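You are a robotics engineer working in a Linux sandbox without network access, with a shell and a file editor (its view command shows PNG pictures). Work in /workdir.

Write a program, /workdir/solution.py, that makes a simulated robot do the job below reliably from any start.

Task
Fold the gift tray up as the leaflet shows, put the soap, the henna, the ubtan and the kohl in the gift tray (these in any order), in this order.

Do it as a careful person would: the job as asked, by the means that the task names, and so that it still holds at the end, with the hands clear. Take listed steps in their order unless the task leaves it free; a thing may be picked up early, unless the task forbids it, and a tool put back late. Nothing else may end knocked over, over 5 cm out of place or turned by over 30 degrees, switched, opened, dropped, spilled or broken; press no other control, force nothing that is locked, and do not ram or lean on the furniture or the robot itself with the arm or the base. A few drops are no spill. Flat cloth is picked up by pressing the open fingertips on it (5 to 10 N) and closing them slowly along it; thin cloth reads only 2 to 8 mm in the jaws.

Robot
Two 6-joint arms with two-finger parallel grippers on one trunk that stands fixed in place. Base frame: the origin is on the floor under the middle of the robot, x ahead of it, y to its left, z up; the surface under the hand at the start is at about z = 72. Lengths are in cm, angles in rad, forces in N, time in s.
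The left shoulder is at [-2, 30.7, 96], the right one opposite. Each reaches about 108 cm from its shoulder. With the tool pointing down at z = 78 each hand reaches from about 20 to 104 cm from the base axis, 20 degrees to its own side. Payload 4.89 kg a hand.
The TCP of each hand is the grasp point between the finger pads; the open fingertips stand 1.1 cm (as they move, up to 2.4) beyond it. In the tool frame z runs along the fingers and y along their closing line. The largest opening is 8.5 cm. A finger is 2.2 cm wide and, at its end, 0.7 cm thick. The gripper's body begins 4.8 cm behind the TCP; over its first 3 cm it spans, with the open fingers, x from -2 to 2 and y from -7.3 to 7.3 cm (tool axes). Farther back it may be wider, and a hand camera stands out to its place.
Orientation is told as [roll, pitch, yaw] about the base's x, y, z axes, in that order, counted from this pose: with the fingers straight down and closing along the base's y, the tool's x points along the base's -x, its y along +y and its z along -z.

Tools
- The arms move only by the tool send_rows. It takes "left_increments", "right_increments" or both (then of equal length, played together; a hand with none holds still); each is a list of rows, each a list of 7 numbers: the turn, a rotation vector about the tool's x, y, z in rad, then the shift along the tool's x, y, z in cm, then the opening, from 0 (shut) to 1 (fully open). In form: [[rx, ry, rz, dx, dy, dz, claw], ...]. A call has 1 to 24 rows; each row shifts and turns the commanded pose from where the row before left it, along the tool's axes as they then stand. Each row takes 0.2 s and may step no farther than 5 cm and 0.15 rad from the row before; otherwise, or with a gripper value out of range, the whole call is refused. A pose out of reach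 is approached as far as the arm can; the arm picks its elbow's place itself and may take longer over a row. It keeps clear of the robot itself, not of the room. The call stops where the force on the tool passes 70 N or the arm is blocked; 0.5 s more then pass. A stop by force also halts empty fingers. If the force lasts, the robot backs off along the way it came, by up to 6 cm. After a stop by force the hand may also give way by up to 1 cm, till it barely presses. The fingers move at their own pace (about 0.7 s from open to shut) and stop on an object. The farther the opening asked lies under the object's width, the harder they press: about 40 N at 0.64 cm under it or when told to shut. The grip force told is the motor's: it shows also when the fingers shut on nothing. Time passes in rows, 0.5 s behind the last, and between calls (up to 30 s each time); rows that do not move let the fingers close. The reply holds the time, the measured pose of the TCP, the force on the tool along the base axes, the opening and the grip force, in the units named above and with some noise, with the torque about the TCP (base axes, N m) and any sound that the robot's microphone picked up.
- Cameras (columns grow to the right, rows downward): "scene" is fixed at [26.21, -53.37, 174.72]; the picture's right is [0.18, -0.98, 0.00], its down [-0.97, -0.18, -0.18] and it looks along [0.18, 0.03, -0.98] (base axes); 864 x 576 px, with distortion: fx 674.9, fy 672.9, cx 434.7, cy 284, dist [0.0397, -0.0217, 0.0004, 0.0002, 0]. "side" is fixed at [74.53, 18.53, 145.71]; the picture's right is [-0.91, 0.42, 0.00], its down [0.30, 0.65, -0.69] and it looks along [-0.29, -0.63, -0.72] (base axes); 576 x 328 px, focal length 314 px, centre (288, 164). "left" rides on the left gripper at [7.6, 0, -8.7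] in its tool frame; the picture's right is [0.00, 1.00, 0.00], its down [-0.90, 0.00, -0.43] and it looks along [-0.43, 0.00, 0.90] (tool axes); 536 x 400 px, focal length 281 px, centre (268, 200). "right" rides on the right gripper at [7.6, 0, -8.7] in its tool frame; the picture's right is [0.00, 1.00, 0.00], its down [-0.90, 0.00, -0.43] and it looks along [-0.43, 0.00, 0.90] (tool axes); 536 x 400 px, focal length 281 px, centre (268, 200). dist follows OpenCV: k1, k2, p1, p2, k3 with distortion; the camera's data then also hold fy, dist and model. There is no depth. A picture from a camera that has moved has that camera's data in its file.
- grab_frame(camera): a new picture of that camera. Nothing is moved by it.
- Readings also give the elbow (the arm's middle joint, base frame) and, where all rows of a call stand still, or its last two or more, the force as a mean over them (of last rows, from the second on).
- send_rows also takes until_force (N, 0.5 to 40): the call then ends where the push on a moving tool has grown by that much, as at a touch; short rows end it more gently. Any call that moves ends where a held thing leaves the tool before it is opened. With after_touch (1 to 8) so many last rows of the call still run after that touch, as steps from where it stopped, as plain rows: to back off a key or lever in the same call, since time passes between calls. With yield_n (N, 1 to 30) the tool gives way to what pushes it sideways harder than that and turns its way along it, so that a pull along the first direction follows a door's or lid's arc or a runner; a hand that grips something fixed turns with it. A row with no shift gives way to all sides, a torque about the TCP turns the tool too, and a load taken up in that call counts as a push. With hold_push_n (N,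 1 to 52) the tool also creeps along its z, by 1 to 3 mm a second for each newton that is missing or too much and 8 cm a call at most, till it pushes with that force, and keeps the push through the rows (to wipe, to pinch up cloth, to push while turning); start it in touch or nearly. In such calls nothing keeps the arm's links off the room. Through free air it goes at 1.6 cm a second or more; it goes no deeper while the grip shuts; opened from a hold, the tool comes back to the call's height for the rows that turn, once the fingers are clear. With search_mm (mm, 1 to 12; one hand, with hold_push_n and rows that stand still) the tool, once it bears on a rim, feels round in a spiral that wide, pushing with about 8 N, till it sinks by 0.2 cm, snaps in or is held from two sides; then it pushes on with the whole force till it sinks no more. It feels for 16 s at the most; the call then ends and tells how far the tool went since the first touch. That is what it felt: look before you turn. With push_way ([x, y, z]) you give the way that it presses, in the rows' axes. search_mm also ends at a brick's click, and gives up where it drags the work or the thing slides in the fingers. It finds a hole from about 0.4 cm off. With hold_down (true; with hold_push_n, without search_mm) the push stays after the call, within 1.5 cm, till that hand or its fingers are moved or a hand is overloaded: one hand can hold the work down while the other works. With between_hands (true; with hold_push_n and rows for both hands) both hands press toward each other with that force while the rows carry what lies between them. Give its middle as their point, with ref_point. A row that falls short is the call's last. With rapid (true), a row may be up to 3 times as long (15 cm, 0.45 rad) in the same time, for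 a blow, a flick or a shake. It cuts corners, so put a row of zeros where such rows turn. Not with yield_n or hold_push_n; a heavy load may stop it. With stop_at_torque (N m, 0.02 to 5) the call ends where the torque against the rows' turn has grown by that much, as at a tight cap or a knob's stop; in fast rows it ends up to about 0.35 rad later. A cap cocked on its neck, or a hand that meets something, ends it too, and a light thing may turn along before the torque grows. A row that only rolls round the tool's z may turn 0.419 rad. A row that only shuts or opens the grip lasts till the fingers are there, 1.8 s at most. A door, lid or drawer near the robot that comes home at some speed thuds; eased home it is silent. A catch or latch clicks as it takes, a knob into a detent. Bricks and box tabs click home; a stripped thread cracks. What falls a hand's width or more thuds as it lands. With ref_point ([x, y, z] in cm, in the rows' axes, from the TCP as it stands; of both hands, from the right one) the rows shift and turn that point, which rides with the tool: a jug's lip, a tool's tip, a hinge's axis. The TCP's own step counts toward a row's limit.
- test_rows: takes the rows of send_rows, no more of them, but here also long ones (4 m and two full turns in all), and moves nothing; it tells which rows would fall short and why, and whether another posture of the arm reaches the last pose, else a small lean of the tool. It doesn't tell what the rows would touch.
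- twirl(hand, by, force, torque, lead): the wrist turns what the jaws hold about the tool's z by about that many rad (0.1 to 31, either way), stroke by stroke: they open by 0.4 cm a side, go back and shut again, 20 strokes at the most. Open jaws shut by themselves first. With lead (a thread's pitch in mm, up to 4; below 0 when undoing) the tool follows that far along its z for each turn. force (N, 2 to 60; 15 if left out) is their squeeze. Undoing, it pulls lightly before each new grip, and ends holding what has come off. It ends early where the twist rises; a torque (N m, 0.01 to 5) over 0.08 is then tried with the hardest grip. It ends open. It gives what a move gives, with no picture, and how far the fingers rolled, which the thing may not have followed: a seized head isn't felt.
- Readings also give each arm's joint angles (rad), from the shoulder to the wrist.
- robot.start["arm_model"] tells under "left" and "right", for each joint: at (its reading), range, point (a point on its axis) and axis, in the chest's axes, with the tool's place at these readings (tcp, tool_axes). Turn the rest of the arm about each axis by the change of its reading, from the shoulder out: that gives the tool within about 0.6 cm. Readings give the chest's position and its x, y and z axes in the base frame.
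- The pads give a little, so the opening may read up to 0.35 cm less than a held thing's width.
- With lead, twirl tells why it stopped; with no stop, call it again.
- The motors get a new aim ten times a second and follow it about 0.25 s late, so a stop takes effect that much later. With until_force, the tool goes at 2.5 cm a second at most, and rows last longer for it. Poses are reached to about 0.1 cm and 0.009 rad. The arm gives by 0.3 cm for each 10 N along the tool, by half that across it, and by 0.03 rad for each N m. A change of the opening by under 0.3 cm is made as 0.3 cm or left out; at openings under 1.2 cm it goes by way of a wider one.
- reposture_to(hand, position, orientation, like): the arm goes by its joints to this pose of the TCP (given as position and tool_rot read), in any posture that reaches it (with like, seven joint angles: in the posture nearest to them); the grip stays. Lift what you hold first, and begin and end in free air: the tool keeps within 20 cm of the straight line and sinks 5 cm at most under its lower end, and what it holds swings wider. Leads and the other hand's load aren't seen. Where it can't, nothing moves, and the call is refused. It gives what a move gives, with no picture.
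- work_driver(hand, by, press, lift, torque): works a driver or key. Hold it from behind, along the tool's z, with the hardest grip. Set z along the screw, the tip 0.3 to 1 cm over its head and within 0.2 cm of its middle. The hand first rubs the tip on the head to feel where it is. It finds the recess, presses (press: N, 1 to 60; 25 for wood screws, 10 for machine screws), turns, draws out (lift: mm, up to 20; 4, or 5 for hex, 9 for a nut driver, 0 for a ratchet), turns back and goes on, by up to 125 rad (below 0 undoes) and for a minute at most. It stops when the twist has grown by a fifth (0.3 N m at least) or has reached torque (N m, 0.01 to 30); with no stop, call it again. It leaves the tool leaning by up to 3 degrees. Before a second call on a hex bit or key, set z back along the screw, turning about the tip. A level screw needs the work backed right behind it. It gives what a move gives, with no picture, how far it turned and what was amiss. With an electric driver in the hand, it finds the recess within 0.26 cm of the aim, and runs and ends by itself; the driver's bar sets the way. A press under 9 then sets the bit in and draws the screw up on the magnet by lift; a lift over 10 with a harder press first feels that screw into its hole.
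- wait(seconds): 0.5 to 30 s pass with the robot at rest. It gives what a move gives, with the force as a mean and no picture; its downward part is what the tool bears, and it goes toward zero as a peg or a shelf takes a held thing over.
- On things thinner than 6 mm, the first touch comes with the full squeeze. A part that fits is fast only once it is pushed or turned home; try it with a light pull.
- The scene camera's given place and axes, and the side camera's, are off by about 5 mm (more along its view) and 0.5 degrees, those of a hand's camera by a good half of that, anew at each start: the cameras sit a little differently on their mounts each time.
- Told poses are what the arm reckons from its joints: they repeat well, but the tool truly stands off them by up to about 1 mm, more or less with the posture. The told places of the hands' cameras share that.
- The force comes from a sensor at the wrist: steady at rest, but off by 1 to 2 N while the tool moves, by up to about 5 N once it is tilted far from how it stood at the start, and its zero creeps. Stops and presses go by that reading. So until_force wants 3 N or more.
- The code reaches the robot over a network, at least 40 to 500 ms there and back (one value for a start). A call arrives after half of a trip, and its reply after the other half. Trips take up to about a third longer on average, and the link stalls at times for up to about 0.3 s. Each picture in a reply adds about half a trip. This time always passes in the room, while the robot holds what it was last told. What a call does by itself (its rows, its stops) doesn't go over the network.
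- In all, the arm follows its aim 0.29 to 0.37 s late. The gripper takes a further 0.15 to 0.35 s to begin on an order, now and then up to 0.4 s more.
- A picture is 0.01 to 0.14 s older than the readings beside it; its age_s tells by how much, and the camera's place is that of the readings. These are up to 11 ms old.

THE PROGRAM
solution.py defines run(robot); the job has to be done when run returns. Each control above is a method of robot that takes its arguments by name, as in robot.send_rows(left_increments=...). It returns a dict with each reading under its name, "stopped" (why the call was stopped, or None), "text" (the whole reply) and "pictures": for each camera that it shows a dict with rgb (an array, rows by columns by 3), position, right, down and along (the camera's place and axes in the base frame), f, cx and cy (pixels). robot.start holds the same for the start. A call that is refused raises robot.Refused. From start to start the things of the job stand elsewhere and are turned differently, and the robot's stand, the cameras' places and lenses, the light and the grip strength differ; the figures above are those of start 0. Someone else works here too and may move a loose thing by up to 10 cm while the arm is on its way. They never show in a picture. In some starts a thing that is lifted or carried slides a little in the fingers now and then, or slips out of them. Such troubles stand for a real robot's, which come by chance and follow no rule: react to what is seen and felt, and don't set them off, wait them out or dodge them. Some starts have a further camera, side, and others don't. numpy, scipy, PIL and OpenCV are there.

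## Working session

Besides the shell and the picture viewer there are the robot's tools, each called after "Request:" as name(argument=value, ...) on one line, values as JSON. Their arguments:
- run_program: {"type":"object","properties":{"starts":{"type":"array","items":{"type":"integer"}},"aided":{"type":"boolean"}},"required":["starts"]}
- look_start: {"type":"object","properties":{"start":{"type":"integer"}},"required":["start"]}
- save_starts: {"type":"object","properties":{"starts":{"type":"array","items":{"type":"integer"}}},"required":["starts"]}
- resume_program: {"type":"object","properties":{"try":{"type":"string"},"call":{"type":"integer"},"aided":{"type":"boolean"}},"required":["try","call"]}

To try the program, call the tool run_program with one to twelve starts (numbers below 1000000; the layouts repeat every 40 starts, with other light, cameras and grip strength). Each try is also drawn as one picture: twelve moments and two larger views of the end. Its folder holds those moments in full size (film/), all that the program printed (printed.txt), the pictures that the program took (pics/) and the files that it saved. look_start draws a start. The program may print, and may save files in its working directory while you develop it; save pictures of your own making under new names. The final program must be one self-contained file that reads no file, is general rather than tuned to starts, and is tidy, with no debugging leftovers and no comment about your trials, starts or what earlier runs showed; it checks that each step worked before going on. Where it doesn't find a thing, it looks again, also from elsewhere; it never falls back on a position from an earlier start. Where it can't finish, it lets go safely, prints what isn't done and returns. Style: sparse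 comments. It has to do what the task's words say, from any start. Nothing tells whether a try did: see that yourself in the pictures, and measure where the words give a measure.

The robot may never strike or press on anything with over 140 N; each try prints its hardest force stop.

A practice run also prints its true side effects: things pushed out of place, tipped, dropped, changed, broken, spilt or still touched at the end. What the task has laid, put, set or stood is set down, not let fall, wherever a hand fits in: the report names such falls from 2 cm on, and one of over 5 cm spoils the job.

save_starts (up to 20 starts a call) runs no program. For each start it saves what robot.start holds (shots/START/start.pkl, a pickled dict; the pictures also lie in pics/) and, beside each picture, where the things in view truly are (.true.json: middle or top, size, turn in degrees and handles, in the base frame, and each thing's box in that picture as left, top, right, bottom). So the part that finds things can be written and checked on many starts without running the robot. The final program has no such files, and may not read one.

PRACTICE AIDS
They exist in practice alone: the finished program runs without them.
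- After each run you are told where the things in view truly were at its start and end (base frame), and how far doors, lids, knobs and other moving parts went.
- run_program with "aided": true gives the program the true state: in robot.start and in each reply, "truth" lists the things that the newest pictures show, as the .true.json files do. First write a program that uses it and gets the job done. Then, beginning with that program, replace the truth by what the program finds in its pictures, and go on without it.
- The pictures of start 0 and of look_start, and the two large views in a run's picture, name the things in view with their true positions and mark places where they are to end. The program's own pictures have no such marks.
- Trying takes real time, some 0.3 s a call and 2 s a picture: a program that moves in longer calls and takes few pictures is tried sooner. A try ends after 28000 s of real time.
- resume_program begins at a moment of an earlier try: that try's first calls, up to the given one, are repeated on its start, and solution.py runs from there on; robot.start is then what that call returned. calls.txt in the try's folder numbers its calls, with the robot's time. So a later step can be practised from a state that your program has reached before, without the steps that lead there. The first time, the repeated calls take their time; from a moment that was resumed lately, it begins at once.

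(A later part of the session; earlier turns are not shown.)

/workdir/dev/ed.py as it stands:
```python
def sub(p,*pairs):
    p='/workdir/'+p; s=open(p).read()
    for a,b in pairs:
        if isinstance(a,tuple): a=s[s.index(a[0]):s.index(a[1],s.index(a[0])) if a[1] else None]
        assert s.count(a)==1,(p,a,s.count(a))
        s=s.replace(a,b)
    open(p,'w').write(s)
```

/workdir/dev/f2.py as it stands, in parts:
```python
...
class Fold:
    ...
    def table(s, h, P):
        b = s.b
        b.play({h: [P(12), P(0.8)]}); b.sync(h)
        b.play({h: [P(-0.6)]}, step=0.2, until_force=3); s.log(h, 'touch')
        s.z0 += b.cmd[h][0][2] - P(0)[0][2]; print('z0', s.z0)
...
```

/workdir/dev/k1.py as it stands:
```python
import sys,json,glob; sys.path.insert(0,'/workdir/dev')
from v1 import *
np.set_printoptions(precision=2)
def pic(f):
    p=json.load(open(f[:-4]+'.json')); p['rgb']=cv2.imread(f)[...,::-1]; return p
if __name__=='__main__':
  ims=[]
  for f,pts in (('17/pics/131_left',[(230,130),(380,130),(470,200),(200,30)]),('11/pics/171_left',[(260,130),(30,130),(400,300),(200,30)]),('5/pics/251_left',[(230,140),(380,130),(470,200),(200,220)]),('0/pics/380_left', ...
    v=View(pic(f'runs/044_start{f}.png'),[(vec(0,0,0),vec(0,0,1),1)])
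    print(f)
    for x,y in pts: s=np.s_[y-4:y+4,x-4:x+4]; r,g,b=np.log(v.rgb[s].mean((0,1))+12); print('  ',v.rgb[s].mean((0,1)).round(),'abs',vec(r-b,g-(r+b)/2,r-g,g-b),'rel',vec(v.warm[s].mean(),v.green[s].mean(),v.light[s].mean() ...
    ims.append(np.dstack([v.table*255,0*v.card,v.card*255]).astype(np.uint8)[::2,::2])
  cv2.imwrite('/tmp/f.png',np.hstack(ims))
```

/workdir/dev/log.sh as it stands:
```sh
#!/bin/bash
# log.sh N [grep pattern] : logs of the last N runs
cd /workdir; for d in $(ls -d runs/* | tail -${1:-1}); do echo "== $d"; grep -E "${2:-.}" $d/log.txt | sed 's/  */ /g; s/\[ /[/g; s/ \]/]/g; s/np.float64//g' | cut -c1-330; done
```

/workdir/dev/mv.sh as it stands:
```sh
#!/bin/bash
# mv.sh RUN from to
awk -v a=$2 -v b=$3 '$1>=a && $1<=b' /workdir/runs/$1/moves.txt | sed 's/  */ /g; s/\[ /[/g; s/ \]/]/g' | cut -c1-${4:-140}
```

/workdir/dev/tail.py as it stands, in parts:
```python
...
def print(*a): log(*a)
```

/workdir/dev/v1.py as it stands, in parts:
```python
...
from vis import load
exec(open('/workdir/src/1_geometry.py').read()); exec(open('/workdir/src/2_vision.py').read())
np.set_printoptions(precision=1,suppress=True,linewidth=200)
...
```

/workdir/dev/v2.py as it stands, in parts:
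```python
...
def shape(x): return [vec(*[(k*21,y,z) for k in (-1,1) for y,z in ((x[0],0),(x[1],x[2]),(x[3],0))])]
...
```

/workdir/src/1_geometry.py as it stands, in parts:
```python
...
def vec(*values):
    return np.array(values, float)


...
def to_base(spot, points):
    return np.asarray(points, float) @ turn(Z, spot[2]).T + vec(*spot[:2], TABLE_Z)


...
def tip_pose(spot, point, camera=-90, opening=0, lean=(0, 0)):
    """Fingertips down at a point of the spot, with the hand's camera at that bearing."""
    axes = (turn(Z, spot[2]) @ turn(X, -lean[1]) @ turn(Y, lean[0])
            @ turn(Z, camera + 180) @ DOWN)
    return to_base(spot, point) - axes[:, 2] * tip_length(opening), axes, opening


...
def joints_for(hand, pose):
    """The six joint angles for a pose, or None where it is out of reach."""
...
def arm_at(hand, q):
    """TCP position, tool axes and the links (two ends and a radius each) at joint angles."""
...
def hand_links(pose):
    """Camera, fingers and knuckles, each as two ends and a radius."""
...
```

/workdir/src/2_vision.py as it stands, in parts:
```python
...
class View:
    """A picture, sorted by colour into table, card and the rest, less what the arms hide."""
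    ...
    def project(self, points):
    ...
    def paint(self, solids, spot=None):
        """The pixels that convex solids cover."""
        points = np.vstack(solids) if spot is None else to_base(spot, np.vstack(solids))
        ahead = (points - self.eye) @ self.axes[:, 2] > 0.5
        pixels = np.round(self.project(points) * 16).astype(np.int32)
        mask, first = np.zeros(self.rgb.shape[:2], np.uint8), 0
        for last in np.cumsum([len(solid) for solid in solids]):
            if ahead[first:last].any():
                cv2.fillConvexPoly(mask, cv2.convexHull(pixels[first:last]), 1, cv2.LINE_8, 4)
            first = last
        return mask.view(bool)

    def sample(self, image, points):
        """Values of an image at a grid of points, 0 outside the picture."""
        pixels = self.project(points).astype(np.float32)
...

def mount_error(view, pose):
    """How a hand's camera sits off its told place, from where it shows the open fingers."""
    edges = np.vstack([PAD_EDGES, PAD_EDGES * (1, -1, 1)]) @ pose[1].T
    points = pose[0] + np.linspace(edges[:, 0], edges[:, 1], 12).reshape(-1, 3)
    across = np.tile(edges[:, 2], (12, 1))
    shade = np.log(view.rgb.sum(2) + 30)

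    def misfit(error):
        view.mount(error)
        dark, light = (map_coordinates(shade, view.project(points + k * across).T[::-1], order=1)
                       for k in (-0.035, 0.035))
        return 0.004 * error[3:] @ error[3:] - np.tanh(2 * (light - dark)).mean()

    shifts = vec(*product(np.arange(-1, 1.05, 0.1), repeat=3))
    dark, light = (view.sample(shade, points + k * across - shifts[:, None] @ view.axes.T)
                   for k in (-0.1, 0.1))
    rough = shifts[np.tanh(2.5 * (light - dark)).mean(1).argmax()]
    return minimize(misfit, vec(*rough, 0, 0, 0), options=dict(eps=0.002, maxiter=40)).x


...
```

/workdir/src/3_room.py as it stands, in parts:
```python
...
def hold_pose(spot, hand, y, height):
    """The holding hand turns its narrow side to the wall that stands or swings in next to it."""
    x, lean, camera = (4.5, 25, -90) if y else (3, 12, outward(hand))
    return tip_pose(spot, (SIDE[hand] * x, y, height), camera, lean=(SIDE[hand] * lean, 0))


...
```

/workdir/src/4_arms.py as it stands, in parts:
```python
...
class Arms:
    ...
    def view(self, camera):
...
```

View /tmp/f.png

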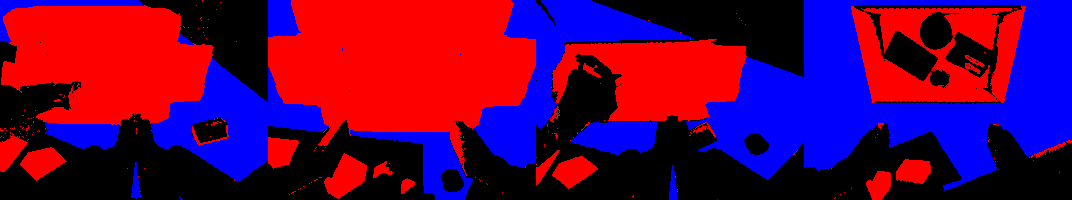

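```bash
cd /workdir && cat > dev/k2.py <<'E'
import sys; sys.path.insert(0,'/workdir/dev')
from k1 import *
for f,w in (('17/pics/131_left',0),('11/pics/171_left',8.5),('5/pics/251_left',0)):
    p=pic(f'runs/044_start{f}.png'); y=vec(*p['right']); c,s=0.903,0.429
    z=vec(*p['along'])*c-vec(*p['down'])*s; ax=np.column_stack([np.cross(y,z),y,z]); pose=(p['position']-ax@(7.6,0,-8.7),ax,w)
    q=joints_for('left',pose); L=arm_at('left',q)[2]+hand_links(pose)
    print(f,q,[round(1-View(p,[l,(vec(0,0,0),vec(0,0,1),1)]).clear.mean(),2) for l in L])
    v=View(p,L); print(v.clear.mean(),v.card.mean(),v.table.mean())
E
python dev/k2.py; dev/log.sh 8 "camera" | cut -c1-260; dev/mv.sh 044_start17 13 23; dev/mv.sh 044_start11 85 93
```

```text
17/pics/131_left [0.91 0.77 1.   1.77 1.57 1.67] [np.float64(0.0), np.float64(0.0), np.float64(0.0), np.float64(0.0), np.float64(0.0), np.float64(0.0), np.float64(0.0), np.float64(0.0), np.float64(0.04), np.float64(0.11), np.float64(0.09), np.float64(0.04), np.float64(0.11), np.float64(0.09)]
0.7919029850746269 0.3915764925373134 0.18857276119402985
11/pics/171_left [0.92 0.82 1.04 1.87 1.57 1.02] [np.float64(0.0), np.float64(0.0), np.float64(0.0), np.float64(0.0), np.float64(0.0), np.float64(0.0), np.float64(0.0), np.float64(0.0), np.float64(0.06), np.float64(0.06), np.float64(0.07), np.float64(0.06), np.float64(0.06), np.float64(0.07)]
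0.8081436567164179 0.5976725746268656 0.17930503731343284
5/pics/251_left [0.95 0.89 0.78 1.67 1.57 1.39] [np.float64(0.0), np.float64(0.0), np.float64(0.0), np.float64(0.0), np.float64(0.0), np.float64(0.0), np.float64(0.0), np.float64(0.0), np.float64(0.04), np.float64(0.11), np.float64(0.09), np.float64(0.04), np.float64(0.11), np.float64(0.09)]
0.7906389925373134 0.22361007462686566 0.2970615671641791
== runs/044_start0
[39 85s] camera right [[0.05, 0.15, 0.36, -0.17, 0.21, 0.12], [0.06, 0.17, 0.37, -0.08, 0.16, 0.23], [0.07, 0.15, 0.36, -0.09, 0.27, 0.34], [0.04, 0.13, 0.37, -0.17, 0.28, 0.21], [0.03, 0.17, 0.4, -0.01, 0.22, 0.26]]
[161 419s] camera left [[0.03, -0.07, -0.13, -0.16, -0.15, -0.27], [-0.02, -0.04, -0.11, -0.2, 0.01, -0.3], [0.01, -0.08, -0.13, -0.09, -0.04, -0.25], [-0.03, -0.07, -0.12, -0.12, 0.01, -0.11], [-0.0, -0.07, -0.15, -0.12, -0.03, -0.26]]
== runs/044_start1
[39 96s] camera right [[0.01, 0.22, -0.2, 0.09, 0.12, -0.09], [-0.01, 0.24, -0.19, 0.2, 0.18, -0.07], [-0.02, 0.21, -0.19, 0.13, 0.16, 0.05], [-0.01, 0.2, -0.2, 0.18, 0.14, -0.23], [-0.02, 0.2, -0.21, 0.13, 0.2, -0.02]]
[148 410s] camera left [[-0.09, -0.16, 0.29, -0.1, -0.05, -0.24], [-0.11, -0.12, 0.26, 0.01, -0.07, -0.31], [-0.14, -0.11, 0.26, -0.04, 0.09, -0.33], [-0.13, -0.17, 0.23, -0.14, 0.17, -0.21], [-0.13, -0.17, 0.2, -0.02, 0.04, -0.16]]
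== runs/044_start11
== runs/044_start15
[16 21s] camera left [[0.1, 0.05, -0.13, -0.07, 0.07, 0.19]]
[102 242s] camera right [[0.2, -0.19, 0.14, -0.02, -0.03, -0.15], [0.18, -0.2, 0.14, -0.03, -0.01, -0.29], [0.17, -0.2, 0.12, 0.06, 0.1, -0.23], [0.15, -0.21, 0.13, 0.0, -0.03, -0.23], [0.15, -0.2, 0.12, -0.02, 0.01, -0.43]]
== runs/044_start17
[16 23s] camera left [[-0.1, 0.14, 0.02, -0.01, 0.06, 0.03]]
== runs/044_start22
[16 27s] camera left [[-0.21, -0.17, 0.3, -0.14, 0.17, 0.13]]
[114 308s] camera right [[-0.14, 0.23, -0.14, 0.02, -0.05, -0.21], [-0.11, 0.25, -0.13, -0.1, -0.06, -0.31], [-0.14, 0.21, -0.14, -0.03, -0.03, -0.19], [-0.14, 0.24, -0.13, 0.01, 0.01, -0.17], [-0.1, 0.24, -0.18, -0.02, -0.04, -0.14]]
== runs/044_start3
[15 17s] camera right [[-0.02, 0.23, 0.18, -0.1, 0.11, -0.03], [-0.03, 0.19, 0.17, -0.02, 0.01, -0.05], [-0.04, 0.21, 0.16, -0.05, 0.09, -0.05]]
[116 282s] camera left [[-0.04, 0.03, -0.26, 0.03, 0.08, -0.43], [-0.06, 0.02, -0.32, -0.3, 0.02, -0.33], [-0.09, 0.02, -0.21, -0.21, 0.07, -0.42]]
== runs/044_start5
[15 19s] camera right [[0.03, 0.37, -0.02, -0.04, 0.0, -0.22], [-0.03, 0.35, 0.08, -0.03, 0.03, -0.37], [0.05, 0.39, -0.04, 0.07, 0.02, -0.22]]
[117 290s] camera left [[-0.2, -0.03, 0.04, -0.03, 0.26, 0.18]]
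14 travel 790 r tip [20.25 -35.45 31.97] F [-0.2 0.1 -0.2] w 8.53 0.0 oF [1. -0. 1.] 
15 travel 790 l tip [-7.98 -1.04 19.95] F [0.4 0.1 -0.5] w 0.0 27.3 oF [0. -0. -0.] 
17 travel 790 r tip [4.47 1.86 10.02] F [-0.5 -0.1 1.3] w 0.0 28.0 oF [0. 0. 0.] 
18 hold 909 r tip [4.52 1.89 1.01] F [-0.6 0.4 1.1] w 0.0 27.4 oF [0. -0. 0.] 
19 hold 912 r tip [4.55 1.91 0.25] F [-6. -4.5 45.5] w 0.0 26.6 oF [0. 0. 1.] 
20 hold 919 r tip [4.56 1.9 0.25] F [-3.5 10.7 45.3] w 0.0 26.9 oF [0. 0. 0.] 
21 hold 919 r tip [4.56 1.9 0.26] F [-0.8 7.3 45.] w 0.0 27.4 oF [0. -0. 0.] 
22 travel 790 l tip [-7.96 -0.93 19.97] F [0.1 -0.2 0.7] w 0.0 27.5 oF [-1. 7. 45.] 
85 slide_tray 978 r tip [-0.02 -0.07 0.99] F [-0.4 1. -0.1] w 8.47 0.0 oF [0. 0. -0.] 
86 slide_tray 979 r tip [-0.02 -0.08 0.19] F [-0.7 -1.4 11.] w 8.56 0.7 oF [0. 0. 0.] 
87 slide_tray 980 r tip [-15.62 2.14 0.18] F [2.6 -0.2 8.7] w 8.65 1.4 oF [-0. 0. 0.] 
88 lift 770 r tip [-15.76 2.12 15.83] F [-0.4 0.3 -0.1] w 8.47 0.1 oF [-0. -1. 0.] 
90 travel 790 r tip [42.72 -9.3 31.97] F [-0.3 0.2 0.2] w 8.47 0.0 oF [-0. -0. 0.] 
91 travel 790 l tip [0.01 0.11 16.02] F [-0.7 0.6 0.1] w 8.51 0.0 oF [-1. 0. 0.] 
93 back_off 932 l tip [0.04 0.01 16.] F [-0.5 0. 0.2] w 8.51 0.0 oF [-0. 0. 0.] 
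```

```bash
cd /workdir && cat > dev/k2.py <<'E'
import sys; sys.path.insert(0,'/workdir/dev')
from k1 import *
exec(open('/workdir/src/3_room.py').read())
for f,pose in (('17/pics/131_left',hold_pose(vec(49.4,-33.1,-47),'right',1.8,0.3)),('11/pics/171_left',tip_pose(vec(38,-72,-135),(0,0,32),-90,8.5)),('5/pics/251_left',hold_pose(vec(47.6,-39.8,-64),'right',0,0.3))):
    p=pic(f'runs/044_start{f}.png')
    L=arm_at('right',joints_for('right',pose))[2]+hand_links(pose)
    print(f,vec(*[1-View(p,[l]).clear.mean() for l in L]))
E
python dev/k2.py; python - <<'E'
import sys; sys.path.insert(0,'dev')
from ed import sub
sub('src/2_vision.py',(("        points = np.vstack(solids) if spot is None","        return mask.view(bool)"),
"""        points = np.vstack(solids) if spot is None else to_base(spot, np.vstack(solids))
        pixels, depths = self.project(points), (points - self.eye) @ self.axes[:, 2] - 0.5
        mask, last = np.zeros(self.rgb.shape[:2], np.uint8), 0
        for solid in solids:
            own, last = slice(last, last + len(solid)), last + len(solid)
            outline = pixels[own]
            if depths[own].min() < 0:
                outline = self.project(cut_off(points[own], depths[own]))
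            if len(outline):
                hull = cv2.convexHull(np.round(outline * 16).astype(np.int32))
                cv2.fillConvexPoly(mask, hull, 1, cv2.LINE_8, 4)
"""),
("def mount_error",'''def cut_off(corners, depths):
    """The corners of that part of a convex solid whose depth is positive."""
    ahead = depths > 0
    share = (depths[ahead, None] / (depths[ahead, None] - depths[~ahead]))[..., None]
    cuts = corners[ahead, None] * (1 - share) + corners[~ahead] * share
    return np.vstack([corners[ahead], cuts.reshape(-1, 3)])


def mount_error'''))
E
echo fixed; python dev/k2.py; dev/log.sh 8 "track moved|measure" | awk '/measure/{print $4,$5,$7,$8,$10,"|",$12,$13,$14,$15,$16,$17; next} /==/{print}' | head -50 | cut -c1-100 | grep -vE "\) 14[68] 8[2-7].0"; dev/log.sh 8 "track moved" | sed 's/.*err//' | grep -v == | tr '\n' ' '
```

```text
17/pics/131_left [0.   0.97 0.   1.   0.   0.   0.05 0.03 0.01 0.02 0.03 0.01 0.02 0.03]
11/pics/171_left [0. 1. 0. 0. 0. 0. 0. 0. 0. 0. 0. 0. 0. 0.]
5/pics/251_left [0.   1.   0.   0.03 0.07 0.1  0.1  0.02 0.   0.02 0.02 0.01 0.02 0.03]
fixed
17/pics/131_left [0.   0.   0.   0.   0.   0.   0.05 0.03 0.01 0.02 0.03 0.01 0.02 0.03]
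11/pics/171_left [0. 0. 0. 0. 0. 0. 0. 0. 0. 0. 0. 0. 0. 0.]
5/pics/251_left [0.   0.   0.   0.   0.07 0.1  0.1  0.02 0.   0.02 0.02 0.01 0.02 0.03]
== runs/044_start0
== runs/044_start1
(1, -1) 148 88.0 84.0 | bw=83 fw=81 lbe=-1 lfe=-7 rbe=-1 rfe=84
== runs/044_start11
== runs/044_start15
== runs/044_start17
== runs/044_start22
(0, 1) 146 81.0 81.0 | bw=83 fw=84 lbe=-1 lfe=-1 rbe=-1 rfe=-1
== runs/044_start3
== runs/044_start5
 [-0.1, 0.0, -0.0]  [-0.3, -0.1, 0.6]  [-0.4, -0.0, 0.7]  [-0.4, 0.1, 1.0]  [-0.3, 0.1, 0.6]  [-0.3, 0.1, 0.7]  [0.2, 0.3, -0.3]  [-0.3, 0.1, 0.2]  [-0.4, 0.1, 0.5]  [-0.4, 0.1, 0.5]  [-0.3, 0.1, 0.3]  [-0.3, 0.2, 0.3]  [-0.0, 0.2, 0.7]  [0.0, 0.3, 0.7]  [-0.0, 0.4, 0.2]  [-0.0, 0.3, 0.2]  [-0.0, 0.3, 0.2]  [-0.0, 0.3, 0.2]  [-0.0, 0.3, 0.2]  [0.0, 0.3, 0.8]  [-0.0, -0.0, -0.2]  [-0.0, -0.0, 0.2]  [-0.3, -0.0, 1.1]  [-0.3, -0.0, 1.1]  [-0.3, 0.0, 1.3]  [-0.3, 0.1, 1.3]  [0.0, 0.0, -0.4]  [-0.0, -0.2, -0.6]  [0.1, 0.0, 0.6]  [-0.0, -0.0, -0.4]  [-0.0, 0.3, 0.1]  [0.2, -0.1, 0.1]  [-0.1, -0.3, -0.0]  [-0.1, -0.3, -0.5]  [-0.2, 0.0, 0.4]  [-0.2, -0.1, 0.2]  [-0.2, -0.1, 0.2]  [-0.3, -0.1, 0.5]  [-0.3, -0.1, 0.5]  [-0.2, -0.0, -0.2]  [-0.3, 0.2, -0.2]  [-0.3, 0.1, -0.4] 
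```

```bash
cd /workdir && wc -l src/*.py dev/tail.py && cat src/1_geometry.py && cat dev/tail.py && cat dev/build.sh
```

```text
  223 src/1_geometry.py
  247 src/2_vision.py
  214 src/3_room.py
  148 src/4_arms.py
  274 src/5_bench.py
  251 src/6_job.py
   66 dev/tail.py
 1423 total
"""Folds the gift tray from its flat blank, then sets the four goods in it.

Lengths are in cm, forces in N, joint angles in rad and all other angles in degrees.
A spot is (x, y, yaw) on the table; its own x points right, y to the back and z up.
A pose is (TCP position, tool axes, opening).
"""
import re
from functools import lru_cache
from itertools import product

import cv2
import numpy as np
from scipy.ndimage import map_coordinates
from scipy.optimize import minimize
from scipy.spatial.distance import cdist
from scipy.spatial.transform import Rotation

X, Y, Z = np.eye(3)
TABLE_Z = 72.0
TABLE_SIZE = (124.0, 59.2)
LEAFLET_WIDTH, LEAFLET_PROFILE = 42.0, ((-9.6, 0), (4.6, 27), (9.6, 0))
GOODS = {'soap': (7.5, 4.8, 2.6), 'henna': (8.0, 5.0, 2.2),
         'ubtan': (4.8, 4.8, 3.0), 'kohl': (4.0, 4.0, 2.2)}
JARS = ('ubtan', 'kohl')
GRIP_HEIGHT = 0.5
# Spots in the tray, in an order that leaves room for the fingers and the knuckles.
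PLACES = {'kohl': (-0.3, 4.1, -90), 'henna': (4.8, 0.1, -33.5),
          'ubtan': (0.5, -3.7, -97), 'soap': (-5.1, 0, -27)}

# The blank: where its creases run and how long its panels are.
CARD = 0.3
WALL_Y, WALL = 6.65, 6.33
EAR_X = 10.48
EAR = [(0, 0.3), (6.27, 0.35), (6.27, 4.55), (3.7, 5.9), (0, 6.13)]
END_X, OUTER, STRIP, INNER = 10.83, 6.31, 0.67, 6.22
# The angles that an end's three creases spring back to, if it is let go after each step.
FLAT, PRISED, RAISED = (0, 0, 0), (6, 4, 4), (50, 0, 0)
ROLLED, SPRUNG, LOCKED = (50, 43, 20), (50, 48, 68), (90, 90, 90)


class Unfinished(Exception):
    """A step could not be done."""


def vec(*values):
    return np.array(values, float)


def cos_sin(angle):
    return np.cos(np.radians(angle)), np.sin(np.radians(angle))


def wrap(angle, period=360):
    return (angle + period / 2) % period - period / 2


def turn(axis, angle):
    return cv2.Rodrigues(axis * np.radians(angle))[0]


def to_base(spot, points):
    return np.asarray(points, float) @ turn(Z, spot[2]).T + vec(*spot[:2], TABLE_Z)


def to_local(spot, points):
    return (np.asarray(points, float) - vec(*spot[:2], TABLE_Z)) @ turn(Z, spot[2])


def moved(spot, x, y, yaw=0):
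    return vec(*to_base(spot, (x, y, 0))[:2], spot[2] + yaw)


def centre(spot):
    return vec(*spot[:2], TABLE_Z)


def rectangle(length, width):
    return vec((-1, -1), (1, -1), (1, 1), (-1, 1)) * (length / 2, width / 2)


def prism(outline, low, high):
    return vec(*[(x, y, z) for z in (low, high) for x, y in outline])


def box_gap(points, half):
    """Signed distance of points from a box that is centred on the origin."""
    over = np.abs(points[..., :len(half)]) - half
    return np.linalg.norm(np.maximum(over, 0), axis=-1) + np.minimum(over.max(-1), 0)


def good_shape(name):
    length, width, height = GOODS[name]
    if name in JARS:
        return [prism(np.transpose(cos_sin(np.arange(0, 360, 20))) * width / 2, 0, height)]
    return [prism(rectangle(length, width), 0, height)]


def leaflet_shape():
    return [vec(*[(k * LEAFLET_WIDTH / 2, y, z) for k in (-1, 1) for y, z in LEAFLET_PROFILE])]


def on_wall(sy, angle, points):
    """Tray coordinates of points given along, up and inward of a long wall."""
    c, s = cos_sin(angle)
    return points @ vec(X, (0, sy * c, s), (0, -sy * s, c)) + (0, sy * WALL_Y, CARD / 2)


def on_ear(sx, angle, points):
    """Wall coordinates of points given along, up and inward of an ear."""
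    c, s = cos_sin(angle)
    return points @ vec((sx * c, 0, s), Y, (-sx * s, 0, c)) + (sx * EAR_X, 0, 0)


def tray_shape(folds):
    """The panels, for crease angles keyed (0, sy) for walls, (sx, sy) ears, (sx, 0) ends."""
    panels = [prism(rectangle(2 * END_X, 2 * WALL_Y), 0, CARD)]
    wall = prism(rectangle(2 * EAR_X, WALL) + (0, WALL / 2), -CARD / 2, CARD / 2)
    ear = prism(EAR, -CARD / 2, CARD / 2)
    for sy in (-1, 1):
        for part in (wall, on_ear(-1, folds[-1, sy], ear), on_ear(1, folds[1, sy], ear)):
            panels.append(on_wall(sy, folds[0, sy], part))
    for sx in (-1, 1):
        crease = vec(sx * END_X, 0, CARD / 2)
        sizes = (OUTER, 13.6), (STRIP, 12.7), (INNER, 12.5)
        for (length, width), angle in zip(sizes, np.cumsum(folds[sx, 0])):
            c, s = cos_sin(angle)
            axes = vec((sx * c, 0, s), Y, (-sx * s, 0, c))
            outline = rectangle(length, width) + (length / 2, 0)
            panels.append(prism(outline, -CARD / 2, CARD / 2) @ axes + crease)
            crease = crease + length * axes[0]
    return panels


def flat_folds():
    folds = dict.fromkeys(product((-1, 0, 1), (-1, 1)), 0)
    return {**folds, (-1, 0): FLAT, (1, 0): FLAT}


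SIDE = {'left': -1, 'right': 1}
OTHER = {'left': 'right', 'right': 'left'}
SHOULDER = {'left': vec(6, 42, 96), 'right': vec(6, -42, 96)}
UPPER_ARM, FOREARM, WRIST_SIDE, WRIST_OUT, TOOL = 42.5, 39.2, 13.4, 10.0, 24.2
JOINT_RANGE = vec((-2.9, -1.6, 0.3, -1.1, 0.5, -3.0), (2.9, 1.9, 2.75, 4.7, 2.64, 3.0))
DOWN = np.diag([-1.0, 1.0, -1.0])
OPEN = 8.5
STIFFNESS = 27.0


def tip_length(opening):
    """How far the fingertips stand beyond the TCP."""
    return np.sqrt(5.75 ** 2 - (opening / 2 - 0.57) ** 2) - 3.3


def tip_pose(spot, point, camera=-90, opening=0, lean=(0, 0)):
    """Fingertips down at a point of the spot, with the hand's camera at that bearing."""
    axes = (turn(Z, spot[2]) @ turn(X, -lean[1]) @ turn(Y, lean[0])
            @ turn(Z, camera + 180) @ DOWN)
    return to_base(spot, point) - axes[:, 2] * tip_length(opening), axes, opening


def raised(pose, height):
    return pose[0] + Z * height, pose[1], pose[2]


def joints_for(hand, pose):
    """The six joint angles for a pose, or None where it is out of reach."""
    mirror = vec(1, SIDE[hand], 1)
    x, z = pose[1][:, 0] * mirror, pose[1][:, 2] * mirror
    wrist = (pose[0] - SHOULDER[hand]) * mirror - TOOL * z
    radius = np.hypot(*wrist[:2])
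    if radius < 20:
        return None
    pan = np.arctan2(wrist[1], wrist[0]) - np.arcsin(WRIST_SIDE / radius)
    wrist, x, z = vec(wrist, x, z) @ turn(Z, np.degrees(pan))
    out = vec(-z[2], 0, z[0]) / np.hypot(z[0], z[2])
    ahead, _, up = wrist - WRIST_OUT * out
    bend = (ahead ** 2 + up ** 2 - UPPER_ARM ** 2 - FOREARM ** 2) / (2 * UPPER_ARM * FOREARM)
    if abs(bend) > 1:
        return None
    elbow = np.arccos(bend)
    lift = np.arctan2(ahead, up) - np.arctan2(FOREARM * np.sin(elbow), UPPER_ARM + FOREARM * bend)
    roll = np.arctan2(np.linalg.det([x, out, z]), -x @ out)
    q = vec(pan, lift, elbow, lift + elbow + np.arctan2(out[2], out[0]), np.arccos(z[1]), roll)
    return q if (q > JOINT_RANGE[0]).all() and (q < JOINT_RANGE[1]).all() else None


def arm_at(hand, q):
    """TCP position, tool axes and the links (two ends and a radius each) at joint angles."""
    pan, lift, elbow, pitch, swing, roll = q
    knee = UPPER_ARM * vec(np.sin(lift), 0, np.cos(lift))
    cuff = knee + FOREARM * vec(np.sin(lift + elbow), 0, np.cos(lift + elbow))
    out = vec(np.cos(pitch - lift - elbow), 0, np.sin(pitch - lift - elbow))
    z = Y * np.cos(swing) + vec(out[2], 0, -out[0]) * np.sin(swing)
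    x = np.cross(out, z) * np.sin(roll) - out * np.cos(roll)
    wrist = cuff + WRIST_SIDE * Y + WRIST_OUT * out
    basis = turn(Z, np.degrees(pan)).T * (1, SIDE[hand], 1)
    ends = vec((0 * Y, 14 * Y), (14 * Y, knee + 14 * Y), (knee + 14 * Y, knee), (knee, cuff),
               (cuff, cuff + WRIST_SIDE * Y), (wrist - 11 * out, wrist),
               (wrist - 2 * z, wrist + 13 * z)) @ basis + SHOULDER[hand]
    position = (wrist + TOOL * z) @ basis + SHOULDER[hand]
    x, z = x @ basis, z @ basis
    links = [(*pair, radius) for pair, radius in zip(ends, (7.5, 7, 7, 5.5, 5, 5, 4.5))]
    return position, np.column_stack([x, np.cross(z, x), z]), links


def hand_links(pose):
    """Camera, fingers and knuckles, each as two ends and a radius."""
    position, axes, opening = pose
    tip, half = tip_length(opening), opening / 2
    parts = [((4, 0, -12), (8, 0, -10.5), 2.6)]
    for k in (-1, 1):
        parts += [((0, k * (half + 0.3), tip - 0.9), (0, k * (half + 0.3), tip - 4), 1.2),
                  ((0, k * (half + 1.2), tip - 5.5), (0, k * (4.3 + half / 4), -6.8), 2.1),
                  ((0, k * (half + 1.2), tip - 5.5), (0, k * 1.5, -8.5), 2.1)]
    return [(position + axes @ a, position + axes @ b, radius) for a, b, radius in parts]


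def balls_of(links):
    """Rows of centre and radius that fill the links."""
    share = np.linspace(0, 1, 7)[:, None]
    return np.vstack([vec(*a, r) * (1 - share) + vec(*b, r) * share for a, b, r in links])




# ---- development tail ----
import builtins, traceback, time
np.set_printoptions(precision=2, suppress=True, linewidth=200)
TRUTH = {}; FRESH = {}; NOW = [0, 0]
def log(*a):
    with open('log.txt', 'a') as f: builtins.print(f'[{NOW[0]} {NOW[1]:.0f}s]', *a, file=f)
class Spy:
    def __init__(s, r): s.r = r; s.start = r.start; s.Refused = r.Refused; s.note(r.start)
    def note(s, rep):
        if rep.get('truth') and rep.get('pictures'):
            FRESH.clear(); FRESH.update({t['name']: t for t in rep['truth']}); TRUTH.update(FRESH)
        NOW[1] = rep.get('t', NOW[1])
        for l in rep.get('text', '').split('\n'):
            if any(w in l.lower() for w in ('click', 'thud', 'sound', 'heard', 'crack')): log('SOUND', l[:200])
    def __getattr__(s, n):
        def call(**kw):
            rep = getattr(s.r, n)(**kw); NOW[0] += 1; s.note(rep)
            if n == 'send_rows':
                h = 'left' if 'left_increments' in kw else 'right'
                with open('moves.txt', 'a') as f:
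                    R = JOB[0].room.tray if JOB and JOB[0].room.tray is not None else vec(0, 0, 0); g = OTHER[h]
                    ax = Rotation.from_euler('xyz', rep[h + '_tool_rot']).as_matrix() @ DOWN
                    fr = [x for x in traceback.extract_stack() if x.name not in ('call', 'feel', 'move', 'wrapped')][-1]
                    builtins.print(NOW[0], fr.name, fr.lineno, h[0], 'tip', to_local(R, vec(*rep[h + '_position']) + ax[:, 2] * tip_length(min(8.5, rep[h + '_opening']))), 'F', (vec(*rep[h + '_wrist_force']) @ turn(Z, R[2])).round(1), 'w', rep[h + '_opening'], rep[h + '_finger_force'], 'oF', (vec(*rep[g + '_wrist_force']) @ turn(Z, R[2])).round(0), (rep['stopped'] or '')[:60], file=f)
            return rep
        return call
JOB = []
def spy(cls, name, after=None):
    f = getattr(cls, name)
    def wrapped(self, *a, **kw):
        try: r = f(self, *a, **kw)
        except Stopped as e:
            if not hasattr(e, 'told'): e.told = 1; log('STOPPED in', name, [x.name + str(x.lineno) for x in traceback.extract_tb(e.__traceback__)][1:], str(e)[:200])
            raise
        if after: after(self, r, *a)
        return r
    setattr(cls, name, wrapped)
def err(spot, name):
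    t = FRESH.get(name)
    return t and vec(*(spot[:2] - t['centre'][:2]), 0 if name in JARS else wrap(spot[2] - t['yaw'], 180)).round(1).tolist()
def angles():
    return ' '.join(f"{''.join(w[0] for w in n.split()[2:])}={t['now']:.0f}" for n, t in sorted(FRESH.items()) if abs(t.get('now', 0)) > 0.5)
loc = lambda r, s: vec(*to_local(r.table, centre(s))[:2], s[2] - r.table[2]).round(1).tolist()
def on_track(s, r, v):
    e = err(s.room.tray, 'gift tray')
    if r > 0.6 or e and max(abs(e[0]), abs(e[1])) > 0.25: log('  track moved %.1f err' % r, e)
spy(Bench, 'track', on_track)
spy(Bench, 'look', lambda s, r, h: (h, 1) in SEEN or SEEN.add((h, 1)) or log('camera', h, np.array(s.arms.mount_errors[h]).round(2).tolist())); SEEN = set()
spy(Room, 'best_station', lambda s, r, st: log('station', r[1], 'stay' if r[0] is s.tray else (loc(s, s.tray), loc(s, r[0])), 'ease %.2f' % r[2], 'goods', ''.join(n[0] for n in s.goods)))
spy(Bench, 'slide_tray', lambda s, r, route: log('slid to', loc(s.room, s.room.tray)))
spy(Bench, 'pick', lambda s, r, n: log('picked', n, r, s.arms.reading[r + '_opening'], s.arms.reading[r + '_finger_force']))
spy(Bench, 'set_down', lambda s, r, h, n, spot, fl: log('set', n, r, spot.round(1), fl))
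spy(Bench, 'draw_out', lambda s, r, n: log('drew', n, s.room.goods.get(n)))
for n in ('survey', 'hold', 'take_station', 'seek', 'back_off'): spy(Bench, n)
spy(Job, 'prise', lambda s, r, h, c, *a: log('prise', h, None if r is None else r - c))
spy(Job, 'measure', lambda s, r, h, c: log('measure', c, 'over %.0f' % s.overfold[c], r, 'wall', s.room.folds[0, c[1]], '|', angles()))
spy(Job, 'close_end', lambda s, r, h: log('end', h, r, angles()))
for n in ('raise_wall', 'turn_ear', 'put_in'): spy(Job, n)
spy(Job, '__init__', lambda s, r, robot: JOB.append(s))
real_run = run
def run(robot):
    try: real_run(Spy(robot)); log('END')
    except BaseException: log(traceback.format_exc()[-1500:])
def print(*a): log(*a)
#!/bin/bash
cd /workdir; cat src/*.py $(for a in "$@"; do echo dev/$a.py; done) > solution.py; python -c "import ast;ast.parse(open('/workdir/solution.py').read())"
```

```bash
cd /workdir && cat src/2_vision.py
```

```text
NEIGHBOURS = vec(*[step for step in product((0, -1, 1), repeat=3) if any(step)])
BALL = NEIGHBOURS / np.linalg.norm(NEIGHBOURS, axis=1, keepdims=True)
# Edges of an open finger in tool axes: two ends, and the way from the dark to the light side.
PAD_EDGES = vec(((1.1, 4.45, 0.67), (1.1, 4.9, 0.67), Z), ((0.7, 4.25, 0.88), (-0.7, 4.25, 0.88), Z),
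                ((-1.1, 4.31, 0.42), (-1.1, 4.31, -2.38), -Y), ((1.1, 4.43, 0.52), (1.1, 4.43, -2.48), Y),
                ((1.1, 4.97, -1.08), (1.1, 4.97, -2.48), -Y), ((1.1, 4.45, -2.76), (1.1, 4.9, -2.76), Z))


class View:
    """A picture, sorted by colour into table, card and the rest, less what the arms hide."""

    def __init__(self, picture, links, weight=1.0):
        self.camera, self.weight = picture, weight
        self.mount(np.zeros(6))
        self.rgb = cv2.GaussianBlur(np.asarray(picture['rgb'], np.float32), (0, 0), 0.8)
        self.clear = ~self.paint([np.vstack([a + 1.15 * r * BALL, b + 1.15 * r * BALL])
                                  for a, b, r in links if np.linalg.norm(b - self.eye) > 4])
        red, green, blue = np.log(self.rgb + 12).transpose(2, 0, 1)
        tones = np.dstack([red - blue, green - (red + blue) / 2, blue])
        bluish = self.clear & (tones[..., 0] < -0.2) & (abs(tones[..., 1] - 0.04) < 0.08)
        tones -= np.median(tones[bluish], 0) if bluish.sum() > 2000 else (-0.4, 0.04, 4.8)
        self.warm, self.green, self.light = tones.transpose(2, 0, 1)
        blue = (self.warm < 0.27) & (self.green < 0.15) & (self.light > -0.9)
        level = cv2.blur(self.light * blue, (41, 41)) / (cv2.blur(1.0 * blue, (41, 41)) + 1e-3)
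        self.table = blue & (self.light > level - 0.33)
        self.card = ~self.table & (self.green < -0.065) & (self.light > -1.2)

    def mount(self, error):
        """Sets the camera off its told place by a shift and a turn in its own axes."""
        axes = vec(*[self.camera[name] for name in ('right', 'down', 'along')]).T
        self.eye = self.camera['position'] + axes @ error[:3]
        self.axes = axes @ turn(error[3:], 1)

    def project(self, points):
        camera = self.camera
        x, y, depth = np.moveaxis((points - self.eye) @ self.axes, -1, 0)
        x, y = x / np.maximum(depth, 0.5), y / np.maximum(depth, 0.5)
        if camera.get('dist') is not None:
            k1, k2, p1, p2, k3 = camera['dist']
            r = np.minimum(x * x + y * y, 1.2)
            gain, near = 1 + r * (k1 + r * (k2 + r * k3)), r < 1.2
            x, y = (x * gain + near * (2 * p1 * x * y + p2 * (r + 2 * x * x)),
                    y * gain + near * (2 * p2 * x * y + p1 * (r + 2 * y * y)))
        return np.stack([camera['f'] * x + camera['cx'] - 0.5,
                         camera.get('fy', camera['f']) * y + camera['cy'] - 0.5], -1)

    def ground(self, column, row, height):
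        """Roughly where a pixel's ray meets a level above the table."""
        camera = self.camera
        ray = self.axes @ (column - camera['cx'], row - camera['cy'], camera['f'])
        return (self.eye + ray * (TABLE_Z + height - self.eye[2]) / ray[2])[:2]

    def paint(self, solids, spot=None):
        """The pixels that convex solids cover."""
        points = np.vstack(solids) if spot is None else to_base(spot, np.vstack(solids))
        pixels, depths = self.project(points), (points - self.eye) @ self.axes[:, 2] - 0.5
        mask, last = np.zeros(self.rgb.shape[:2], np.uint8), 0
        for solid in solids:
            own, last = slice(last, last + len(solid)), last + len(solid)
            outline = pixels[own]
            if depths[own].min() < 0:
                outline = self.project(cut_off(points[own], depths[own]))
            if len(outline):
                hull = cv2.convexHull(np.round(outline * 16).astype(np.int32))
                cv2.fillConvexPoly(mask, hull, 1, cv2.LINE_8, 4)
        return mask.view(bool)

    def sample(self, image, points):
        """Values of an image at a grid of points, 0 outside the picture."""
        pixels = self.project(points).astype(np.float32)
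        return cv2.remap(image.astype(np.float32), pixels, None, cv2.INTER_LINEAR)

    def ballot(self, votes):
        return self, (votes * self.clear * self.weight).astype(np.float32)

    def votes(self, own, table):
        """For each pixel, how much it speaks for a thing of that colour on the table."""
        rest = np.where(self.paint([prism(rectangle(*TABLE_SIZE), 0, 0)], table), 0.3, -0.3)
        return np.where(self.table, -1, np.where(own, 1, rest))


def cut_off(corners, depths):
    """The corners of that part of a convex solid whose depth is positive."""
    ahead = depths > 0
    share = (depths[ahead, None] / (depths[ahead, None] - depths[~ahead]))[..., None]
    cuts = corners[ahead, None] * (1 - share) + corners[~ahead] * share
    return np.vstack([corners[ahead], cuts.reshape(-1, 3)])


def mount_error(view, pose):
    """How a hand's camera sits off its told place, from where it shows the open fingers."""
    edges = np.vstack([PAD_EDGES, PAD_EDGES * (1, -1, 1)]) @ pose[1].T
    points = pose[0] + np.linspace(edges[:, 0], edges[:, 1], 12).reshape(-1, 3)
    across = np.tile(edges[:, 2], (12, 1))
    shade = np.log(view.rgb.sum(2) + 30)

    def misfit(error):
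        view.mount(error)
        dark, light = (map_coordinates(shade, view.project(points + k * across).T[::-1], order=1)
                       for k in (-0.035, 0.035))
        return 0.004 * error[3:] @ error[3:] - np.tanh(2 * (light - dark)).mean()

    shifts = vec(*product(np.arange(-1, 1.05, 0.1), repeat=3))
    dark, light = (view.sample(shade, points + k * across - shifts[:, None] @ view.axes.T)
                   for k in (-0.1, 0.1))
    rough = shifts[np.tanh(2.5 * (light - dark)).mean(1).argmax()]
    return minimize(misfit, vec(*rough, 0, 0, 0), options=dict(eps=0.002, maxiter=40)).x


def support(ballots, solids, spot):
    return sum(float(votes[view.paint(solids, spot)].sum()) for view, votes in ballots)


def fit(ballots, solids, spot, step=1.0, finest=0.05):
    """Shifts and turns a shape until its outline gathers the most votes."""
    degrees_per_cm = np.degrees(1 / np.abs(np.vstack(solids)[:, :2]).max())
    best = support(ballots, solids, spot)
    while step >= finest:
        before = best
        for change in NEIGHBOURS * (step, step, step * degrees_per_cm):
            score = support(ballots, solids, moved(spot, *change))
            if score > best:
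                best, spot = score, moved(spot, *change)
        if best == before:
            step /= 2
    return spot


def search(ballots, solids, yaws):
    """The best spot for a flat shape anywhere round the robot, to about 2 cm."""
    xs, ys = np.arange(-20, 150, 2.0), np.arange(-140, 140, 2.0)
    grid = np.stack(np.meshgrid(xs, ys, [TABLE_Z]), -1)[:, :, 0]
    plan = sum(view.sample(votes, grid) for view, votes in ballots)
    found = []
    for yaw in yaws:
        stamp = np.zeros((81, 81), np.float32)
        for solid in solids:
            corners = np.round((solid @ turn(Z, yaw).T)[:, :2] / 2 + 40).astype(np.int32)
            cv2.fillConvexPoly(stamp, cv2.convexHull(corners), 1)
        scores = cv2.filter2D(plan, -1, stamp, borderType=cv2.BORDER_CONSTANT)
        _, score, _, (column, row) = cv2.minMaxLoc(scores)
        found.append((score, xs[column], ys[row], yaw))
    return vec(*max(found)[1:])


def find_table(views):
    ballots = [view.ballot(view.table - 0.4) for view in views]
    top = [prism(rectangle(*TABLE_SIZE), 0, 0)]
    return fit(ballots, top, search(ballots, top, range(-165, -10, 5)), 2, 0.2)


def find_blank(views, table):
    ballots = [view.ballot(view.card - 0.5) for view in views]
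    blank = tray_shape(flat_folds())
    return fit(ballots, blank, search(ballots, blank, table[2] + np.arange(-90, 90, 6)), 1, 0.1)


def find_leaflet(views, table, tray_solids):
    ballots = []
    for view in views:
        white = (view.warm < 0.65) & (view.light > -0.1) & ~view.card
        ballots.append(view.ballot(view.votes(white, table) * ~view.paint(tray_solids)))
    shape = leaflet_shape()
    spots = [moved(table, x, y) for x in range(-42, 43, 6) for y in range(-20, 21, 5)]
    return fit(ballots, shape, max(spots, key=lambda spot: support(ballots, shape, spot)), 2, 0.2)


def follow_tray(views, tray, folds, table, leaflet):
    """Where the tray now lies near that spot, and the share of its outline that shows card."""
    shape = tray_shape(folds)
    ballots = []
    for view in views:
        votes = view.votes(view.card, table)
        if leaflet is not None:
            votes = np.where(view.paint(leaflet_shape(), leaflet), view.card - 0.7, votes)
        ballots.append(view.ballot(votes))
    spots = [moved(tray, x, y) for x, y in product(range(-12, 13, 3), repeat=2)]
    tray = fit(ballots, shape, max(spots, key=lambda spot: support(ballots, shape, spot)))
    seen = np.concatenate([view.card[view.paint(shape, tray) & view.clear] for view in views])
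    return tray, seen.sum() / max(len(seen), 2000)


def crease_angle(view, tray, folds, crease):
    """The angle of a standing wall or ear, from the fluted edge that it shows; else 0."""
    sx, sy = crease
    angles = np.arange(-30 if sx else 40, 126.0)
    if sx:
        along = np.arange(1.5, 6.1, 0.1)
        up = np.interp(along, *np.transpose(EAR[:1:-1]))
        edge = np.column_stack([along, up, 0 * along])
        lines = [on_wall(sy, folds[0, sy], on_ear(sx, angle, edge)) for angle in angles]
    else:
        edge = np.arange(-10, 10, 0.1)[:, None] * X + WALL * Y
        lines = [on_wall(sy, angle, edge) for angle in angles]
    lines = to_base(tray, lines)
    green = view.sample(view.rgb[..., 1], lines)
    usable = view.sample(view.clear & ~view.table, lines) > 0.5
    ripple = np.abs(green[:, :-8] + green[:, 8:] - 2 * green[:, 4:-4])
    scores = (np.minimum(ripple, 60) * (usable[:, :-8] & usable[:, 8:])).mean(1)
    scores = np.convolve(scores, np.ones(3) / 3, 'same')
    return angles[scores.argmax()] if scores.max() > 8 else 0, scores.max()


def end_state(view, tray, folds, sx):
    """Whether an end lies flat, has sprung half open or is locked, by its outline."""
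    ballots = [view.ballot(view.card - 0.5)]
    return max((FLAT, RAISED, SPRUNG, LOCKED),
               key=lambda state: support(ballots, tray_shape({**folds, (sx, 0): state}), tray))


def name_by_colour(red, green, blue):
    hue = np.degrees(np.arctan2(np.sqrt(3) * (green - blue), 2 * red - green - blue))
    if hue > 80 and green - blue > 15:
        return 'henna'
    if red - blue < 55 and red < 215:
        return 'kohl'
    return 'ubtan' if hue > 38 else 'soap'


def find_goods(view, table, known_solids):
    """The goods that a picture shows lying free on the table, by name."""
    top = view.paint([prism(rectangle(*np.subtract(TABLE_SIZE, 1)), 0, 0)], table)
    free = view.clear & ~view.paint(known_solids)
    blobs = (top & free & ~view.table).astype(np.uint8)
    count, labels = cv2.connectedComponents(cv2.morphologyEx(blobs, cv2.MORPH_OPEN, np.ones((7, 7))))
    found = {}
    for label in range(1, count):
        blob = labels == label
        core = cv2.erode(blob.astype(np.uint8), np.ones((5, 5))).view(bool)
        name = name_by_colour(*view.rgb[core].mean(0))
        shape = good_shape(name)
        ballots = [(view, (np.where(blob, 1, np.where(view.table, -1, -0.2)) * free))]
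        row, column = np.argwhere(blob).mean(0)
        x, y = view.ground(column, row, GOODS[name][2] / 2)
        spot = max((vec(x, y, yaw) for yaw in range(0, 180, 15)),
                   key=lambda spot: support(ballots, shape, spot))
        if not 0.4 < blob.sum() / max(view.paint(shape, spot).sum(), 1) < 2:
            continue
        spot = fit(ballots, shape, spot, 0.5)
        outline = view.paint(shape, spot)
        whole = cv2.contourArea(cv2.convexHull(view.project(to_base(spot, shape[0])).astype('f')))
        match = (outline & blob).sum() / max((outline | blob).sum(), whole)
        if match > max(0.73, found.get(name, (0,))[0]):
            found[name] = match, spot
    return found
```

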